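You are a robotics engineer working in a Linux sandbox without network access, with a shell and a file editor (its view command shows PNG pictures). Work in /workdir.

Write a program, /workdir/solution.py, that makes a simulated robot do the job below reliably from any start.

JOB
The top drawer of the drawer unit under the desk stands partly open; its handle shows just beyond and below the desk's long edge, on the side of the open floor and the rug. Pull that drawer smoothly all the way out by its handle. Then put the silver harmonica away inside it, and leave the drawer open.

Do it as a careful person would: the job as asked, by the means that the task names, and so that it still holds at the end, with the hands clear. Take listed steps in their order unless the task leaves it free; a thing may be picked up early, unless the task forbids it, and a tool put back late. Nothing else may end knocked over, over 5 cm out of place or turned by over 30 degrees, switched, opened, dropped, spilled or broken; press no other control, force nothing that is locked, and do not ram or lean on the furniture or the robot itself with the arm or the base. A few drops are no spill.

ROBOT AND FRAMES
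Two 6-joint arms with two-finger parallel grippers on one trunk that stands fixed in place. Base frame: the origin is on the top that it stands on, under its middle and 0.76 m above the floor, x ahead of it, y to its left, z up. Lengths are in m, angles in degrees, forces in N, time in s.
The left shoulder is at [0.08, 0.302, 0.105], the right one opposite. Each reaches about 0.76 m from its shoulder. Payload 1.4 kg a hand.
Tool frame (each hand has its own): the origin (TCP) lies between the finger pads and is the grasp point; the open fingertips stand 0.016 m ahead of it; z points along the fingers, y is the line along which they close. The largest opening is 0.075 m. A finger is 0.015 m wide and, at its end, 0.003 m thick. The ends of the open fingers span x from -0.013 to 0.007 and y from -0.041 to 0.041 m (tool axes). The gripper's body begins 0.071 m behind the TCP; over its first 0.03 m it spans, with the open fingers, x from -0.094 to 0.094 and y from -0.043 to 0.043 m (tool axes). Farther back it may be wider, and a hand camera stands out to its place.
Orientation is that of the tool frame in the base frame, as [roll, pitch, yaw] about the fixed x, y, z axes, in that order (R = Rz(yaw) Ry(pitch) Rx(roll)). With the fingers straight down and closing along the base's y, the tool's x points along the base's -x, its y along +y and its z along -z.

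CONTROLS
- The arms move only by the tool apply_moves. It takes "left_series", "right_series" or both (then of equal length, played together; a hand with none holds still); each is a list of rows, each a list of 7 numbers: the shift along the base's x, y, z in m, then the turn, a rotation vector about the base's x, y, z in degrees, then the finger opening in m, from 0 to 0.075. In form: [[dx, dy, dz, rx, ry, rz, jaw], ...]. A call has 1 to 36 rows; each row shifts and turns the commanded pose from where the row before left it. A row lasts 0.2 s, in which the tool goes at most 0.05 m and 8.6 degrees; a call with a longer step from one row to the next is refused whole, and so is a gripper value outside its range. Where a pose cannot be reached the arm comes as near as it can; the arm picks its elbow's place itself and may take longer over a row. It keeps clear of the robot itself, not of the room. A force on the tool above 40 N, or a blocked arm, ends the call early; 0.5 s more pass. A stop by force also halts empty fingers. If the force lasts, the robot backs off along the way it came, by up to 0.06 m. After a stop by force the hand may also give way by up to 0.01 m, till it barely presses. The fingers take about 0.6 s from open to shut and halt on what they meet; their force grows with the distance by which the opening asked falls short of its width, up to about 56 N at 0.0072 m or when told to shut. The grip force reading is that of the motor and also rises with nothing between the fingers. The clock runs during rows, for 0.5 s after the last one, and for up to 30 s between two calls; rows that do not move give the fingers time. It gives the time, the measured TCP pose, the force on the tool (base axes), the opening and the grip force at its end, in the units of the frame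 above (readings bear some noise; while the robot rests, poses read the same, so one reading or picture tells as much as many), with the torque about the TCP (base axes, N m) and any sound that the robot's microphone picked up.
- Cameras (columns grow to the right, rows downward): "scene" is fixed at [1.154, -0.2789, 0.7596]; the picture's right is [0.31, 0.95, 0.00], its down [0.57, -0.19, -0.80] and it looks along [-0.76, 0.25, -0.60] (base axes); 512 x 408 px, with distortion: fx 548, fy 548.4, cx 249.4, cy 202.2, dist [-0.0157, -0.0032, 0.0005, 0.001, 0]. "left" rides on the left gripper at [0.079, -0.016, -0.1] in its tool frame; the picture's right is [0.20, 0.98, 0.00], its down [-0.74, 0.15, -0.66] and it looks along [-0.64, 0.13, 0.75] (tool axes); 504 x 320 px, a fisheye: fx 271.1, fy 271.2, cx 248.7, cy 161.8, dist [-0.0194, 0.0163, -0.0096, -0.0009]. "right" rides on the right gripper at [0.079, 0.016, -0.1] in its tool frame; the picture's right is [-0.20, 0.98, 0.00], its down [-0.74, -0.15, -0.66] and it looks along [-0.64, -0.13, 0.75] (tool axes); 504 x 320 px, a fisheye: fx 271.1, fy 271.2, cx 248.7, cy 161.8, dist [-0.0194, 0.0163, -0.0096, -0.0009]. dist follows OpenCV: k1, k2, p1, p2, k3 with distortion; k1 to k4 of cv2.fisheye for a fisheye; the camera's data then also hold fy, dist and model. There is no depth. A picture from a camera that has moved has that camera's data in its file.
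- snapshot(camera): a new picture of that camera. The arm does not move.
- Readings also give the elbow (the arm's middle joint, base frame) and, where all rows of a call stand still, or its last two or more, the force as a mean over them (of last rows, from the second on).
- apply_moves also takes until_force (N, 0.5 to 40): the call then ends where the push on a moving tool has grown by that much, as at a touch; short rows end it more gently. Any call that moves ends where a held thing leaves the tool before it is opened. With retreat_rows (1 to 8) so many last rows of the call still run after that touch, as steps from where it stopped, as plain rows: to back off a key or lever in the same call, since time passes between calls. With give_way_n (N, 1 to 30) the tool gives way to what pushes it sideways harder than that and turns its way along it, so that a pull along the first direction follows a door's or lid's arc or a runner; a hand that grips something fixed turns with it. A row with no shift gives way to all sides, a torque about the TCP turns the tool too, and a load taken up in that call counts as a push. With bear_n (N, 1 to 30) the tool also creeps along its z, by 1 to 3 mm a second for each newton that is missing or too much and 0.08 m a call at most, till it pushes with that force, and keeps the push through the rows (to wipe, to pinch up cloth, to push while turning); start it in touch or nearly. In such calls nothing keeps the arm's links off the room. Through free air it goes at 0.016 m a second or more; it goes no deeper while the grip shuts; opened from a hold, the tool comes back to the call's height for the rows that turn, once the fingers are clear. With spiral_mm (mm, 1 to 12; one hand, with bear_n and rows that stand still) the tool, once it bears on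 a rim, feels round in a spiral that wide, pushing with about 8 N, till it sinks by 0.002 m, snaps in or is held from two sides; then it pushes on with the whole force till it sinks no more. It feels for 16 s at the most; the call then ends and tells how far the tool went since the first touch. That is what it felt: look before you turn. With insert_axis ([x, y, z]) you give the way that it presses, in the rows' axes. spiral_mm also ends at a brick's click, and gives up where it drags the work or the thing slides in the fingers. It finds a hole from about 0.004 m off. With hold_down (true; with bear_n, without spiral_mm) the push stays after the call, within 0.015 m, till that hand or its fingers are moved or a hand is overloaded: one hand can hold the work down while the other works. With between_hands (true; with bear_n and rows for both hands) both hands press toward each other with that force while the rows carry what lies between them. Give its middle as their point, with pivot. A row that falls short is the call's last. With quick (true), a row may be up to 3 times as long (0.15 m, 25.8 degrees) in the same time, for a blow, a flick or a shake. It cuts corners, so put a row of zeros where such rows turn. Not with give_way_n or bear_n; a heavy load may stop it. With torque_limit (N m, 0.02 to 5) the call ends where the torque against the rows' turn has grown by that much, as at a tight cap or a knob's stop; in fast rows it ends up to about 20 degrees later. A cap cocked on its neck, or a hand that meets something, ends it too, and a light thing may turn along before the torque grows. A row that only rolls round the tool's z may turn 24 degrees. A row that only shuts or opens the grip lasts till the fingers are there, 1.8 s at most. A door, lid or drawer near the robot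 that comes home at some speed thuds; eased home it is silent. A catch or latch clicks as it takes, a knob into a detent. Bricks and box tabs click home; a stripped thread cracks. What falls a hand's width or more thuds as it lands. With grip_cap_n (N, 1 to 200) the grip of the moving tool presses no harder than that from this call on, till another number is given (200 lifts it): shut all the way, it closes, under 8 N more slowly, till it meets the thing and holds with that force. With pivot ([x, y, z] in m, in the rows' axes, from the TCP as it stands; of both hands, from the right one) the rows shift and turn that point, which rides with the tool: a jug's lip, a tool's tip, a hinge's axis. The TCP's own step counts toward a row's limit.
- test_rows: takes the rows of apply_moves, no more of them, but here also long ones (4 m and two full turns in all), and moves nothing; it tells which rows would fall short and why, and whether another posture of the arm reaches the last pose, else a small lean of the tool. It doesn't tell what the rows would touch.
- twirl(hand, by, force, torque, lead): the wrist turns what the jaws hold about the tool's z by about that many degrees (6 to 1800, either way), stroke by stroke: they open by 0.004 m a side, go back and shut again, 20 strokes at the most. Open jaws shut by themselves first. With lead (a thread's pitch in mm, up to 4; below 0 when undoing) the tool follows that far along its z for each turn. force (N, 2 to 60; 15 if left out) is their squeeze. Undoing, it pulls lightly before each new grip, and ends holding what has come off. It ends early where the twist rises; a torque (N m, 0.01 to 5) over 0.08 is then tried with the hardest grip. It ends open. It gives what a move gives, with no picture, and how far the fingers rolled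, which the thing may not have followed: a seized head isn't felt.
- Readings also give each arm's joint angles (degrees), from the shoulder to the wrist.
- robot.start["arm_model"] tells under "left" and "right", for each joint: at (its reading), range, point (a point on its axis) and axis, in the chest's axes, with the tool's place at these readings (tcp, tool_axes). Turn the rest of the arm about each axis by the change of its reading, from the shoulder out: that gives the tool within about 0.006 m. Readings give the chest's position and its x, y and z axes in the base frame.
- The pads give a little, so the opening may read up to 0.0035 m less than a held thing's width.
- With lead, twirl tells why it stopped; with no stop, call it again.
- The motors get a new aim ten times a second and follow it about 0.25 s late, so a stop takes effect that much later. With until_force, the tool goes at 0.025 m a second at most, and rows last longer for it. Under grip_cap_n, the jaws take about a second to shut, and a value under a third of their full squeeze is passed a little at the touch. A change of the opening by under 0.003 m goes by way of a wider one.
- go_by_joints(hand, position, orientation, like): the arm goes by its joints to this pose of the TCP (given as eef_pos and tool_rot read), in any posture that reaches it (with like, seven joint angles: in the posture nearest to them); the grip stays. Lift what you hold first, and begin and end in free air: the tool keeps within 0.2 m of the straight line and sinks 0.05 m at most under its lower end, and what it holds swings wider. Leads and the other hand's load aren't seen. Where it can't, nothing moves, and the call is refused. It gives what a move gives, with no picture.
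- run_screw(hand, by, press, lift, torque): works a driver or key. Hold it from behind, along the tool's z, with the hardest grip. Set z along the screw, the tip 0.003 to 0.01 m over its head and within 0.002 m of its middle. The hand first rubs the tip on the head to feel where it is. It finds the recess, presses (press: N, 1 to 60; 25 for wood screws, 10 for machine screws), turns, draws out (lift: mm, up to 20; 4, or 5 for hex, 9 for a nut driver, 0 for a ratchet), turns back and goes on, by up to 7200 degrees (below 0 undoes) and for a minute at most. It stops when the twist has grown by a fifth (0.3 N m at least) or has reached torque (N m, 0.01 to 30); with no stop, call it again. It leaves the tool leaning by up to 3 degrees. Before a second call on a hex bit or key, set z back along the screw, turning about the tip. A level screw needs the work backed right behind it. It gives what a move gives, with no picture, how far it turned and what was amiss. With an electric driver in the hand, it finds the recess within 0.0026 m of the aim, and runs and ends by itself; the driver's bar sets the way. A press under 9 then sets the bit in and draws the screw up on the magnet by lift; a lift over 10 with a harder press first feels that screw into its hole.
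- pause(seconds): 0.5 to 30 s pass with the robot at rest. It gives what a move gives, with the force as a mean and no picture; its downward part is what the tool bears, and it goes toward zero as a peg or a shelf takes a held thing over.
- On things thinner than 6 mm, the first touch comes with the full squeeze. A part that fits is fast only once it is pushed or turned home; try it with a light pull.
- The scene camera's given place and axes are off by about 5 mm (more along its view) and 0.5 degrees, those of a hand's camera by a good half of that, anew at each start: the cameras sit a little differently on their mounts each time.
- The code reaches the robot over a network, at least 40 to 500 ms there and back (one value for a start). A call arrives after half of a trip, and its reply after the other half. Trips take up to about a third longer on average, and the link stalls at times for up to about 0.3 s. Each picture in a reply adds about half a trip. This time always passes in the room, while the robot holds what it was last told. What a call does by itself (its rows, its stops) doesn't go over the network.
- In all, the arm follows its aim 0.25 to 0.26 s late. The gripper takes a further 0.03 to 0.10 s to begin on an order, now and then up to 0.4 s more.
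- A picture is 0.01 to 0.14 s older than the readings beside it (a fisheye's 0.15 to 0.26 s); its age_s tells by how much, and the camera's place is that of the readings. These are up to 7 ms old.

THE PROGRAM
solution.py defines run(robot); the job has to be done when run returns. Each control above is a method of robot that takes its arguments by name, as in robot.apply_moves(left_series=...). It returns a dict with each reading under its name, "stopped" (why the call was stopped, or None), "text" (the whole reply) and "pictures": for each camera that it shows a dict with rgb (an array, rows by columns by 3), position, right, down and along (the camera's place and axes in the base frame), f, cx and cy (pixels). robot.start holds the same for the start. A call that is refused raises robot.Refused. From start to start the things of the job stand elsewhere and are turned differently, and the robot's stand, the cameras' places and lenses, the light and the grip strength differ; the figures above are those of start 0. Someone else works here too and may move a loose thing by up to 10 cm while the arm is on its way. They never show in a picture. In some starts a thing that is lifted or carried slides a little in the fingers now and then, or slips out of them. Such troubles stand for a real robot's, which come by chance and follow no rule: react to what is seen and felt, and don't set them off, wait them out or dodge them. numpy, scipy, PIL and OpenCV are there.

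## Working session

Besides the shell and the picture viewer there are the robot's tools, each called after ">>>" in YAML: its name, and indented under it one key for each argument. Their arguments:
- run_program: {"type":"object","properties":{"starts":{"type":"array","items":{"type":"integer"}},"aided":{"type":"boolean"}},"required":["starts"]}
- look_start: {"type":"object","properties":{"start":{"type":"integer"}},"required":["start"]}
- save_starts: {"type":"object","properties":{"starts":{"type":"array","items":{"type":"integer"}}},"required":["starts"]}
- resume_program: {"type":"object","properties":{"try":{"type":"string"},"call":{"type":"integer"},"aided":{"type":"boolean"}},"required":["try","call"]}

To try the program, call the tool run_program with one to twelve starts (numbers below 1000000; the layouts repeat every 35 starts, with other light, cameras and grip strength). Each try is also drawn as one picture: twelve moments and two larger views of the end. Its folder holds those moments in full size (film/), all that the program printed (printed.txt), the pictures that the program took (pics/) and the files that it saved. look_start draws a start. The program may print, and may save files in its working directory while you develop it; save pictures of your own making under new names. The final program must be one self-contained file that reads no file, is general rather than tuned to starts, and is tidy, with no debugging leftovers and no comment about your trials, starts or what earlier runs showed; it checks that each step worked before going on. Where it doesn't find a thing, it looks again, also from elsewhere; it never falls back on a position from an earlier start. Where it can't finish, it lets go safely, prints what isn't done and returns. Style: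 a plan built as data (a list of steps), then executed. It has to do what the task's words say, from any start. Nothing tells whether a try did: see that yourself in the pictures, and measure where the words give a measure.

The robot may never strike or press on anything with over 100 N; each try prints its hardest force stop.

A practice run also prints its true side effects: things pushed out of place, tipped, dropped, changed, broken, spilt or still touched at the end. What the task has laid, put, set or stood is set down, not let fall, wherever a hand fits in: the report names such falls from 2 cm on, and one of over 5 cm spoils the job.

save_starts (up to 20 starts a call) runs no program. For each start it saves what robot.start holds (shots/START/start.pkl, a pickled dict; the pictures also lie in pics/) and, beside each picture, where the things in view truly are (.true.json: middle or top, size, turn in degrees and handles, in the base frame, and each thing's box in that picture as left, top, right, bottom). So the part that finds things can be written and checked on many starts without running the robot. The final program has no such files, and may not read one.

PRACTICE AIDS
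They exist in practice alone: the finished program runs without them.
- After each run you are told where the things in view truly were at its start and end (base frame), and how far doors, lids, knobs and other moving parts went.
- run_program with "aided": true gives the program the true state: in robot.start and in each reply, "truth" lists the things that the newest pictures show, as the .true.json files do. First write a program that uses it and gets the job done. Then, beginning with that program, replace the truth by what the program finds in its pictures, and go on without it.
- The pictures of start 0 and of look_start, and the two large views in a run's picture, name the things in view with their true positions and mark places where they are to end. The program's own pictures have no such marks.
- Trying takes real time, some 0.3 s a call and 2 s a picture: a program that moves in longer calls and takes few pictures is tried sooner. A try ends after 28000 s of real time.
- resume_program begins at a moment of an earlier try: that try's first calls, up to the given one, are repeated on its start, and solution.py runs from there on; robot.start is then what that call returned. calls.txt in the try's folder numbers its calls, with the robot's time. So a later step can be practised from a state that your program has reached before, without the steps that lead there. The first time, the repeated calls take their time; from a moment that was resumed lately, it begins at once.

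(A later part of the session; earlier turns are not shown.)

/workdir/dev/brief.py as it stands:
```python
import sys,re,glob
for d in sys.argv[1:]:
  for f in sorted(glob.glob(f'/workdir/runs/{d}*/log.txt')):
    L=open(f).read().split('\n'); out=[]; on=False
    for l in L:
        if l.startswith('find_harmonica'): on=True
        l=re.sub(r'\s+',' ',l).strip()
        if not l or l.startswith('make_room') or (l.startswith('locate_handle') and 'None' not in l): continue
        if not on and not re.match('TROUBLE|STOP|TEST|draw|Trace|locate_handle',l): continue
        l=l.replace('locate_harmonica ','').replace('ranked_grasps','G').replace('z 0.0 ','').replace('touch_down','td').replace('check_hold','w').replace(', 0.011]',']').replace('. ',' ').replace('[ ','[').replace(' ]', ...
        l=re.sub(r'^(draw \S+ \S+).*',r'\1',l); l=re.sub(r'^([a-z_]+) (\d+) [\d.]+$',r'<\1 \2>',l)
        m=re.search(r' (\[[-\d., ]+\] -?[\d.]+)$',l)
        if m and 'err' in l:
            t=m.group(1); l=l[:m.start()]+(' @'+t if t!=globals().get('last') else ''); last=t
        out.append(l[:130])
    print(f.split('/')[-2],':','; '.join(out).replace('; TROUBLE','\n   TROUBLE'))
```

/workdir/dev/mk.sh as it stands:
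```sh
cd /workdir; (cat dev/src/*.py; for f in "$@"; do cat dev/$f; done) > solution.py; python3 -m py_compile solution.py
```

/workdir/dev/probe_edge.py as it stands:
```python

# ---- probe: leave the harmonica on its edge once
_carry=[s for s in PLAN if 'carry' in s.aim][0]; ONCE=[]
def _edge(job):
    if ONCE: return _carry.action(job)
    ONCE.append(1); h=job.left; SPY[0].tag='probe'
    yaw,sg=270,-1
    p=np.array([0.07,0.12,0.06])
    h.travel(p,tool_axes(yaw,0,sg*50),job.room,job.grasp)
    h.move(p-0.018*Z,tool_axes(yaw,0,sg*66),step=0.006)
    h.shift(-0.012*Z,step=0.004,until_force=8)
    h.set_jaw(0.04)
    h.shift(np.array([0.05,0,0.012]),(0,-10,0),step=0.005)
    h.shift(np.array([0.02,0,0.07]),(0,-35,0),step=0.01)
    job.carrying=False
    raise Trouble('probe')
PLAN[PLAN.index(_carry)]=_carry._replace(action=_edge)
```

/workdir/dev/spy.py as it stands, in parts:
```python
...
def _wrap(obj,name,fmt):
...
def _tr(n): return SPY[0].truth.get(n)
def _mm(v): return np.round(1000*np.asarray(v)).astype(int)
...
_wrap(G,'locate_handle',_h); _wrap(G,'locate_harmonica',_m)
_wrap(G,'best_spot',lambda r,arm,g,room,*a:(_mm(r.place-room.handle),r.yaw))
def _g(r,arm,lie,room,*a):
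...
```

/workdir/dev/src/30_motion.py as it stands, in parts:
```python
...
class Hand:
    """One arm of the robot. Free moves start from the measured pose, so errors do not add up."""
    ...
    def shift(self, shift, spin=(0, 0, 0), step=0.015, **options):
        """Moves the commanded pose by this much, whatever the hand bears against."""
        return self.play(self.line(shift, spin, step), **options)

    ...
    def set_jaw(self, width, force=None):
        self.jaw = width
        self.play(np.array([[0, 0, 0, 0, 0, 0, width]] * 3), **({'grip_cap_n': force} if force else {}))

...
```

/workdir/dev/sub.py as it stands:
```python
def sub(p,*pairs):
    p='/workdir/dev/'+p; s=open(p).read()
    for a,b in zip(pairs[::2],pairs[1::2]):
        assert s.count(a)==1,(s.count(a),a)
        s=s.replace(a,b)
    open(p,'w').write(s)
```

```bash
cd /workdir/dev; python3 - <<'E'
from sub import sub
sub('spy.py',"_wrap(G,'best_spot'","_wrap(G,'locate_front',lambda r,c,n:(SPY[0].n,r and _mm(r-_tr('top pedestal drawer')['handles'][0][0]),round(float(LAST[0]),2)))\n_wrap(G,'best_spot'")
sub('brief.py',"'TROUBLE|STOP|TEST|draw|Trace|locate_handle'","'TROUBLE|STOP|TEST|draw|Trace|locate_handle|locate_front'","l=l.replace('locate_harmonica ','')","l=re.sub(r'stopped in row \\d+ .left hand.: the held thing left.*','LEFT TOOL',l); l=re.sub(r'locate_front \\d+','F',l); l=l.replace('locate_harmonica ','')")
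open('probe_edge.py','a').write('''
_sj=Hand.set_jaw
def _set_jaw(h,width,force=None):
    if force==35 and not ONCE: h.shift(0.009*Z)
    return _sj(h,width,force)
Hand.set_jaw=_set_jaw
''')
sub('probe_edge.py',"h.shift(-0.012*Z,step=0.004,until_force=8)","h.shift(-0.02*Z,step=0.004,until_force=8)","h.set_jaw(0.04)","h.set_jaw(0.036)")
E
grep -h probe ../runs/027_start79/moves.txt | cut -c1-150; sh mk.sh devrun.py spy.py probe_edge.py
```

```text
57 probe left t=98.1 n=12 d=[-0.0321  0.0099 -0.0053] p=[0.0713, 0.1194, 0.0585] F=[-2.9, 1.7, 0.3] T=[0.0, -0.07, 0.0] w=0.0274 g=32.3 r=[-131.2, 0.2
58 probe left t=101.2 n=12 d=[-0.0013  0.0006 -0.0165] p=[0.0698, 0.1214, 0.0408] F=[-2.1, 0.7, -0.5] T=[-0.04, -0.06, -0.02] w=0.0274 g=32.3 r=[-113.
59 probe left t=102.8 n=5 d=[ 0.     0.    -0.012] p=[0.0691, 0.1223, 0.0305] F=[-0.5, -0.2, 0.8] T=[0.07, 0.01, -0.03] w=0.0274 g=32.1 r=[-113.5, -0.
60 probe left t=104.3 n=3 d=[0. 0. 0.] p=[0.0691, 0.1221, 0.0303] F=[0.6, 0.0, 1.0] T=[0.0, -0.01, -0.03] w=0.0398 g=0.1 r=[-113.4, -0.2, 90.0] q=[53.
61 probe left t=107.5 n=13 d=[0.05  0.    0.012] p=[0.1181, 0.1213, 0.0419] F=[0.1, -0.6, -1.8] T=[-0.08, 0.02, 0.01] w=0.0398 g=0.1 r=[-123.0, 0.1, 9
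62 probe left t=110.9 n=14 d=[0.02 0.   0.07] p=[0.1377, 0.1228, 0.1131] F=[1.6, 0.6, -0.7] T=[-0.01, 0.02, 0.0] w=0.0398 g=0.0 r=[-157.5, -0.1, 90.1]
63 probe left t=112.1 n=3 d=[0. 0. 0.] p=[0.1377, 0.1227, 0.1131] F=[0.5, -0.1, -1.7] T=[0.01, 0.04, 0.0] w=0.0398 g=0.1 r=[-157.5, 0.0, 90.1] q=[57.5
```

>>> run_program:
  starts: [83,84,86]
  aided: true

```text
start 83: the program ran to its end; ended at 399 s after 224 calls; force stops 0; side effects: none; picture: runs/028_start83/film.png
truly, at the start (base frame, m): top pedestal drawer middle [0.087, 0.12, -0.257], slid to 0.21 (shut 0.0, open 0.455); harmonica middle [0.114, 0.165, 0.011], turned 26.0 degrees; top pedestal drawer inside top [0.027, 0.12, -0.27], turned 90.0 degrees; forward arrow key middle [0.435, -0.714, 0.009], slid to -0.0 (shut 0.0, open 0.002); down arrow key middle [0.453, -0.713, 0.009], slid to -0.0 (shut 0.0, open 0.002); back arrow key middle [0.471, -0.711, 0.009], slid to -0.0 (shut 0.0, open 0.002); menu key middle [0.49, -0.71, 0.009], slid to -0.0 (shut 0.0, open 0.002); second alt key middle [0.51, -0.708, 0.009], slid to -0.0 (shut 0.0, open 0.002)
truly, at the end (base frame, m): top pedestal drawer middle [0.332, 0.12, -0.257], slid to 0.455 (shut 0.0, open 0.455); harmonica middle [0.246, 0.231, -0.259], turned 153.0 degrees; top pedestal drawer inside top [0.272, 0.12, -0.27], turned 90.0 degrees; forward arrow key middle [0.435, -0.714, 0.009], slid to -0.0 (shut 0.0, open 0.002); down arrow key middle [0.453, -0.713, 0.009], slid to -0.0 (shut 0.0, open 0.002); back arrow key middle [0.471, -0.711, 0.009], slid to -0.0 (shut 0.0, open 0.002); menu key middle [0.49, -0.71, 0.009], slid to -0.0 (shut 0.0, open 0.002); second alt key middle [0.51, -0.708, 0.009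], slid to -0.0 (shut 0.0, open 0.002); wireless headphones middle [-0.215, 0.57, 0.037], turned 100.0 degrees
truly, parts that move: top pedestal drawer slides from 0 (shut) to 455 (open) mm: 210 at the start, 209.2 to 455 on the way, 455 at the end; forward arrow key slides from 0 (shut) to 2 (open) mm: -0 at the start, -0 to -0 on the way, -0 at the end; down arrow key slides from 0 (shut) to 2 (open) mm: -0 at the start, -0 to -0 on the way, -0 at the end; back arrow key slides from 0 (shut) to 2 (open) mm: -0 at the start, -0 to -0 on the way, -0 at the end; menu key slides from 0 (shut) to 2 (open) mm: -0 at the start, -0 to -0 on the way, -0 at the end; second alt key slides from 0 (shut) to 2 (open) mm: -0 at the start, -0 to -0 on the way, -0 at the end; drive gain knob turns from 0 (shut) to 270 (open) degrees: 135 at the start, 135 to 135 on the way, 135 at the end; echo time knob turns from 0 (shut) to 270 (open) degrees: 135 at the start, 135 to 135 on the way, 135 at the end
Could not pick the harmonica up: it is not where it was seen before.
Could not carry the harmonica into the drawer: probe.
Could not reach over the harmonica: it does not stay in one place.
Could not pick the harmonica up: it has moved.
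Could not carry the harmonica into the drawer: the left arm was stopped (stopped in row 13 (left hand): the held thing left the tool; the commanded pose is now the measured one).
Could not pick the harmonica up: it slipped out of the fingers.
Done: the drawer is all the way out and the harmonica lies in it.

start 84: the program ran to its end; ended at 267 s after 124 calls; force stops 0; side effects: none; picture: runs/028_start84/film.png
truly, at the start (base frame, m): top pedestal drawer middle [0.087, 0.22, -0.257], slid to 0.21 (shut 0.0, open 0.455); harmonica middle [0.098, 0.16, 0.011], turned 16.0 degrees; top pedestal drawer inside top [0.027, 0.22, -0.27], turned 90.0 degrees; forward arrow key middle [0.435, -0.614, 0.009], slid to -0.0 (shut 0.0, open 0.002); down arrow key middle [0.453, -0.613, 0.009], slid to -0.0 (shut 0.0, open 0.002); back arrow key middle [0.471, -0.611, 0.009], slid to -0.0 (shut 0.0, open 0.002); menu key middle [0.49, -0.61, 0.009], slid to -0.0 (shut 0.0, open 0.002); second alt key middle [0.51, -0.608, 0.009], slid to -0.0 (shut 0.0, open 0.002); second shift key middle [0.443, -0.632, 0.01], slid to -0.0 (shut 0.0, open 0.002); up arrow key middle [0.468, -0.63, 0.01], slid to -0.0 (shut 0.0, open 0.002); slash key middle [0.487, -0.628, 0.01], slid to -0.0 (shut 0.0, open 0.002); full stop key middle [0.505, -0.627, 0.01], slid to -0.0 (shut 0.0, open 0.002); comma key middle [0.523, -0.626, 0.01], slid to -0.0 (shut 0.0, open 0.002); space key middle [0.57, -0.604, 0.009], slid to -0.0 (shut 0.0, open 0.002); computer mouse middle [0.303, -0.643, 0.023], turned -172.0 degrees; enter key middle [0.449, -0.65, 0.012], slid to -0.0 (shut 0.0, open 0.002)
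truly, at the end (base frame, m): top pedestal drawer middle [0.332, 0.22, -0.257], slid to 0.455 (shut 0.0, open 0.455); harmonica middle [0.285, 0.287, -0.256], turned 58.0 degrees; top pedestal drawer inside top [0.272, 0.22, -0.27], turned 90.0 degrees; forward arrow key middle [0.435, -0.614, 0.009], slid to -0.0 (shut 0.0, open 0.002); down arrow key middle [0.453, -0.613, 0.009], slid to -0.0 (shut 0.0, open 0.002); back arrow key middle [0.471, -0.611, 0.009], slid to -0.0 (shut 0.0, open 0.002); menu key middle [0.49, -0.61, 0.009], slid to -0.0 (shut 0.0, open 0.002); second alt key middle [0.51, -0.608, 0.009], slid to -0.0 (shut 0.0, open 0.002); second shift key middle [0.443, -0.632, 0.01], slid to -0.0 (shut 0.0, open 0.002); up arrow key middle [0.468, -0.63, 0.01], slid to -0.0 (shut 0.0, open 0.002); slash key middle [0.487, -0.628, 0.01], slid to -0.0 (shut 0.0, open 0.002); full stop key middle [0.505, -0.627, 0.01], slid to -0.0 (shut 0.0, open 0.002); comma key middle [0.523, -0.626, 0.01], slid to -0.0 (shut 0.0, open 0.002); space key middle [0.57, -0.604, 0.009], slid to -0.0 (shut 0.0, open 0.002); computer mouse middle [0.303, -0.643, 0.023], turned -172.0 degrees; enter key middle [0.449, -0.65, 0.012], slid to -0.0 (shut 0.0, open 0.002)
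truly, parts that move: top pedestal drawer slides from 0 (shut) to 455 (open) mm: 210 at the start, 210 to 455 on the way, 455 at the end; forward arrow key slides from 0 (shut) to 2 (open) mm: -0 at the start, -0 to -0 on the way, -0 at the end; down arrow key slides from 0 (shut) to 2 (open) mm: -0 at the start, -0 to -0 on the way, -0 at the end; back arrow key slides from 0 (shut) to 2 (open) mm: -0 at the start, -0 to -0 on the way, -0 at the end; menu key slides from 0 (shut) to 2 (open) mm: -0 at the start, -0 to -0 on the way, -0 at the end; second alt key slides from 0 (shut) to 2 (open) mm: -0 at the start, -0 to -0 on the way, -0 at the end; second shift key slides from 0 (shut) to 2 (open) mm: -0 at the start, -0 to -0 on the way, -0 at the end; up arrow key slides from 0 (shut) to 2 (open) mm: -0 at the start, -0 to -0 on the way, -0 at the end
Could not pick the harmonica up: it is not where it was seen before.
Could not carry the harmonica into the drawer: probe.
Could not reach over the harmonica: it is not where it was seen before.
Done: the drawer is all the way out and the harmonica lies in it.

start 86: the program ran to its end; ended at 184 s after 90 calls; force stops 0; side effects: none; picture: runs/028_start86/film.png
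truly, at the start (base frame, m): top pedestal drawer middle [0.087, 0.12, -0.257], slid to 0.21 (shut 0.0, open 0.455); harmonica middle [0.072, 0.117, 0.011], turned -56.0 degrees; top pedestal drawer inside top [0.027, 0.12, -0.27], turned 90.0 degrees; forward arrow key middle [0.435, -0.714, 0.009], slid to -0.0 (shut 0.0, open 0.002); down arrow key middle [0.453, -0.713, 0.009], slid to -0.0 (shut 0.0, open 0.002); back arrow key middle [0.471, -0.711, 0.009], slid to -0.0 (shut 0.0, open 0.002); menu key middle [0.49, -0.71, 0.009], slid to -0.0 (shut 0.0, open 0.002); second alt key middle [0.51, -0.708, 0.009], slid to -0.0 (shut 0.0, open 0.002)
truly, at the end (base frame, m): top pedestal drawer middle [0.332, 0.12, -0.257], slid to 0.455 (shut 0.0, open 0.455); harmonica middle [0.393, 0.158, -0.256], turned -46.0 degrees; top pedestal drawer inside top [0.272, 0.12, -0.27], turned 90.0 degrees; forward arrow key middle [0.435, -0.714, 0.009], slid to -0.0 (shut 0.0, open 0.002); down arrow key middle [0.453, -0.713, 0.009], slid to -0.0 (shut 0.0, open 0.002); back arrow key middle [0.471, -0.711, 0.009], slid to -0.0 (shut 0.0, open 0.002); menu key middle [0.49, -0.71, 0.009], slid to -0.0 (shut 0.0, open 0.002); second alt key middle [0.51, -0.708, 0.009], slid to -0.0 (shut 0.0, open 0.002)
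truly, parts that move: top pedestal drawer slides from 0 (shut) to 455 (open) mm: 210 at the start, 210 to 455 on the way, 455 at the end; forward arrow key slides from 0 (shut) to 2 (open) mm: -0 at the start, -0 to -0 on the way, -0 at the end; down arrow key slides from 0 (shut) to 2 (open) mm: -0 at the start, -0 to -0 on the way, -0 at the end; back arrow key slides from 0 (shut) to 2 (open) mm: -0 at the start, -0 to -0 on the way, -0 at the end; menu key slides from 0 (shut) to 2 (open) mm: -0 at the start, -0 to -0 on the way, -0 at the end; second alt key slides from 0 (shut) to 2 (open) mm: -0 at the start, -0 to -0 on the way, -0 at the end; drive gain knob turns from 0 (shut) to 270 (open) degrees: 135 at the start, 135 to 135 on the way, 135 at the end; drive tone knob turns from 0 (shut) to 270 (open) degrees: 135 at the start, 135 to 135 on the way, 135 at the end
Could not carry the harmonica into the drawer: probe.
Done: the drawer is all the way out and the harmonica lies in it.
```

```bash
cd /workdir; ls dev; ls; python3 dev/brief.py 028
```

```text
aided1.py
base.py
brief.py
cam.py
devrun.py
ds.py
e1.py
e2.py
e3.py
e4.py
fit.py
fit2.py
fitdata.pk
fp.pk
hard1.pk
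hard2.pk
kin.py
lab.pk
lib.py
lib2.py
mk.sh
mv.py
o0.txt
o1.txt
o2.txt
p1.py
p2.py
p3.py
p4.py
probe_edge.py
sheet0.png
sheet1.png
sheet2.png
sheet3.png
sheet4.png
spy.py
src
src_v1
src_v2
src_v3
sub.py
summ.py
t1.py
t10.py
t11.py
t12.py
t13.py
t14.py
t15.py
t16.py
t17.py
t18.py
t19.py
t2.py
t20.py
t21.py
t22.py
t23.py
t24.py
t25.py
t26.py
t27.py
t28.py
t29.py
t3.py
t30.py
t31.py
t32.py
t33.py
t34.py
t35.py
t36.py
t37.py
t38.py
t39.py
t4.py
t40.py
t41.py
t42.py
t43.py
t44.py
t45.py
t46.py
t47.py
t48.py
t49.py
t5.py
t50.py
t51.py
t52.py
t53.py
t54.py
t55.py
t56.py
t57.py
t6.py
t7.py
t8.py
t9.py
tile.py
v.png
__pycache__
dev
pics
runs
shots
solution.py
start0
028_start83 : draw 221 True; F -6 0.94; F -5 0.93; draw 37 True; draw -2 True; F -6 0.97; <find_harmonica 35>; scene 38 err [6 1] -3 sc 2.36 @[0.114, 0.165] 26.0; <hover 38>; G [0 0 11 0 0.01 5.5 0.015] gap [23]; fish 43 err [0 14] -5 sc 2.49; G [0 0 11 0 0.02 25.5 0.015] gap [22]; fish 47 err [-6 13] -4 sc 2.42; <pick 48>; fish 50 err [0 11] -2 sc 1.73 @[0.07, 0.125] 25.0
   TROUBLE it is not where it was seen before; <find_harmonica 53>; scene 56 err [6 1] -1 sc 2.53; scene 56 err [3 0] -1 sc 2.6; scene 56 z -0.27 err [243 -28] -87 sc 1.18; <hover 56>; G [180 0 -11 0 0.01 -5.5 0.015] gap [23]; fish 61 err [19 11] -3 sc 3.13; G [180 0 -11 0 0 -5.5 0.01] gap [21]; fish 66 err [19 11] -3 sc 3.07; <pick 67>; fish 69 err [14 9] -3 sc 3.07; td [-1 0 0]; w 0.0273; <find_harmonica 83>; scene 86 err [-13 -11] 0 sc 2.44 @[0.029, 0.115, 0.014] 87.0; scene 86 err [-13 -9] 2 sc 2.37; scene 86 z -0.27 err [284 -18] 31 sc 1.18; <hover 86>; G [180 16 -33 0 0 3.5 0.015] gap [24]; fish 91 err [32 4] -4 sc 2.77; G [180 -16 -22 -14 -0.02 9 0.015] gap [17]; fish 95 err [20 30] -6 sc 2.8; G [180 -24 -22 -14 -0.02 9 0.015] gap [11]; fish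 100 err [19 45] 2 sc 2.75; G [180 -32 -22 -14 -0.02 9 0.015] gap [3]; fish 105 err [18 16] -2 sc 2.43; G [180 -32 -22 -14 -0.02 9 0.015] gap [8]; fish 109 err [19 38] 1 sc 2.66; G [180 -32 -22 -14 -0.02 9 0.015] gap [9]; fish 113 err [19 52] 2 sc 2.86
   TROUBLE it does not stay in one place; <find_harmonica 115>; scene 118 err [-13 -11] 0 sc 2.32; scene 118 err [-13 -9] 2 sc 2.22; scene 118 z -0.27 err [284 -18] 31 sc 1.18; <hover 118>; G [180 16 -33 0 0 3.5 0.015] gap [24]; fish 123 err [33 5] -4 sc 2.55; G [180 24 -33 14 0 3.5 0.015] gap [16]; fish 128 err [36 38] -3 sc 2.72; G [180 24 -33 14 -0.02 3.5 0.015] gap [11]; fish 132 err [30 5] -5 sc 2.07; G [180 24 -33 14 -0.01 3.5 0.015] gap [11]; fish 136 err [36 31] -6 sc 2.73; G [180 24 -33 14 -0.02 3.5 0.015] gap [8]; fish 140 err [36 42] -2 sc 2.72; <pick 141>; fish 143 err [29 -2] -4 sc 2.34
   TROUBLE it has moved; <find_harmonica 146>; scene 149 err [-13 -11] 0 sc 2.15; scene 149 err [-13 -9] 2 sc 2.06; scene 149 z -0.27 err [284 -18] 31 sc 1.18; <hover 149>; G [180 16 -33 0 0 3.5 0.015] gap [24]; fish 154 err [32 5] -4 sc 2.79; G [180 24 -33 14 0 3.5 0.015] gap [16]; fish 159 err [32 8] -4 sc 2.7; <pick 160>; fish 162 err [31 3] -4 sc 2.71; td [0 0 2]; w 0.0206; <carry 167>; best_spot [-210 90 -26] 225.0; STOP 169 LEFT TOOL
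   TROUBLE the left arm was stopped (LEFT TOOL; <find_harmonica 172>; scene 175 err [4 -1] 1 sc 2.23 @[0.065, 0.081] 155.0; scene 175 err [3 -1] 2 sc 2.29; scene 175 z -0.27 err [247 16] -37 sc 1.18; <hover 175>; G [180 0 22 0 -0.02 11 0.015] gap [25]; fish 180 err [9 14] -3 sc 2.72; G [180 0 22 0 -0.02 11 0.015] gap [24]; fish 184 err [10 14] -3 sc 2.58; <pick 185>; fish 187 err [10 11] -3 sc 2.69; td [1 0 3]; STOP 192 LEFT TOOL
   TROUBLE it slipped out of the fingers; <find_harmonica 195>; scene 198 err [5 -1] 7 sc 2.22 @[0.066, 0.076] 154.0; scene 198 err [3 -1] 0 sc 2.3; scene 198 z -0.27 err [247 21] -36 sc 1.18; <hover 198>; G [180 0 22 0 -0.02 11 0.015] gap [23]; fish 203 err [10 15] -2 sc 2.73; G [180 0 22 0 -0.02 11 0.015] gap [23]; fish 207 err [10 15] -3 sc 2.57; <pick 208>; fish 210 err [9 12] -3 sc 2.69; td [1 0 3]; w 0.0274; <carry 215>; best_spot [-315 105 -26] 150.0; w 0.0274; <set_down 218>; td [-5 3 5]; w 0.0274; <check 221>; scene 224 z -0.27 err [-2 6] -1 sc 2.64 @[0.246, 0.231, -0.259] 153.0; END 399.1
028_start84 : draw 239 True; F 5 0.93; F 3 0.88; draw 28 True; draw -2 True; F 6 0.87; <find_harmonica 34>; scene 37 err [4 1] -2 sc 2.8 @[0.098, 0.16] 16.0; <hover 37>; G [0 -8 11 0 0.02 5.5 0.015] gap [24]; fish 42 err [-3 -14] 3 sc 2.9; G [0 -8 11 0 0.03 5.5 0.015] gap [25]; fish 46 err [-5 -14] 2 sc 2.83; <pick 47>; fish 49 err [-8 -14] 1 sc 1.81
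   TROUBLE it is not where it was seen before; <find_harmonica 52>; scene 55 err [4 1] -2 sc 2.64; scene 55 err [4 1] -2 sc 2.64; scene 55 z -0.27 err [225 14] -69 sc 1.21; <hover 55>; G [0 -8 11 0 0.02 5.5 0.015] gap [24]; fish 59 err [-4 -15] 3 sc 2.86; G [0 -8 11 0 0.03 5.5 0.015] gap [24]; fish 63 err [-5 -15] 2 sc 2.82; <pick 64>; fish 66 err [-6 -14] 2 sc 2.62; td [0 0 2]; w 0.0276; <find_harmonica 85>; scene 88 err [-4 27] 7 sc 1.97 @[0.06, 0.128, 0.014] -88.0; scene 88 err [2 5] 4 sc 2.28; scene 88 z -0.27 err [263 46] 35 sc 1.21; <hover 88>; G [180 24 0 0 0.01 0 0.015] gap [22]; fish 93 err [20 49] -53 sc 1.14 @[0.0, 0.125, 0.014] -88.0
   TROUBLE it is not where it was seen before; <find_harmonica 95>; scene 98 err [-2 -26] -7 sc 1.82; scene 98 err [2 2] 3 sc 2.45; scene 98 z -0.27 err [323 49] 35 sc 1.21; <hover 98>; G [180 8 -22 0 0 9 0.015] gap [25]; fish 103 err [-28 -27] 2 sc 3.01; G [180 8 -22 0 0.01 -11 0.015] gap [23]; fish 107 err [-29 -17] 2 sc 3.02; <pick 108>; fish 110 err [-26 -22] 3 sc 2.92; td [0 0 11]; w 0.0208; <carry 115>; best_spot [-285 75 -26] 240.0; w 0.0208; <set_down 118>; td [0 -1 4]; w 0.0205; <check 121>; scene 124 z -0.27 err [1 -7] -2 sc 2.82 @[0.285, 0.287, -0.256] 58.0; END 266.6
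028_start86 : draw 223 False; F 0 0.9; F -1 0.91; draw 34 True; draw -1 True; F 0 0.95; <find_harmonica 36>; scene 39 err [7 -4] 4 sc 2.37 @[0.072, 0.117] -56.0; <hover 39>; G [180 0 0 0 0 0 0.015] gap [26]; fish 44 err [1 0] 3 sc 2.93; <pick 45>; fish 47 err [1 2] 1 sc 3.04; td [0 -1 -1]; w 0.0274; <find_harmonica 61>; scene 64 err [-10 -18] -9 sc 2.03 @[0.062, 0.115, 0.014] -87.0; scene 64 err [-10 -18] -9 sc 2.04; scene 64 z -0.27 err [262 -48] 8 sc 1.14; <hover 64>; G [180 -24 -22 -7 -0.01 9 0.015] gap [21]; fish 69 err [-1 3] 0 sc 3.06; G [180 -24 -22 -14 -0.02 9 0.015] gap [17]; fish 73 err [-2 2] 2 sc 3.09; <pick 74>; fish 76 err [-3 6] 2 sc 3.06; td [0 -1 2]; w 0.0205; <carry 81>; best_spot [-180 30 -26] 135.0; w 0.0205; <set_down 84>; td [5 -3 5]; w 0.0205; <check 87>; scene 90 z -0.27 err [0 3] 2 sc 2.53 @[0.393, 0.158, -0.256] -46.0; END 183.8
```

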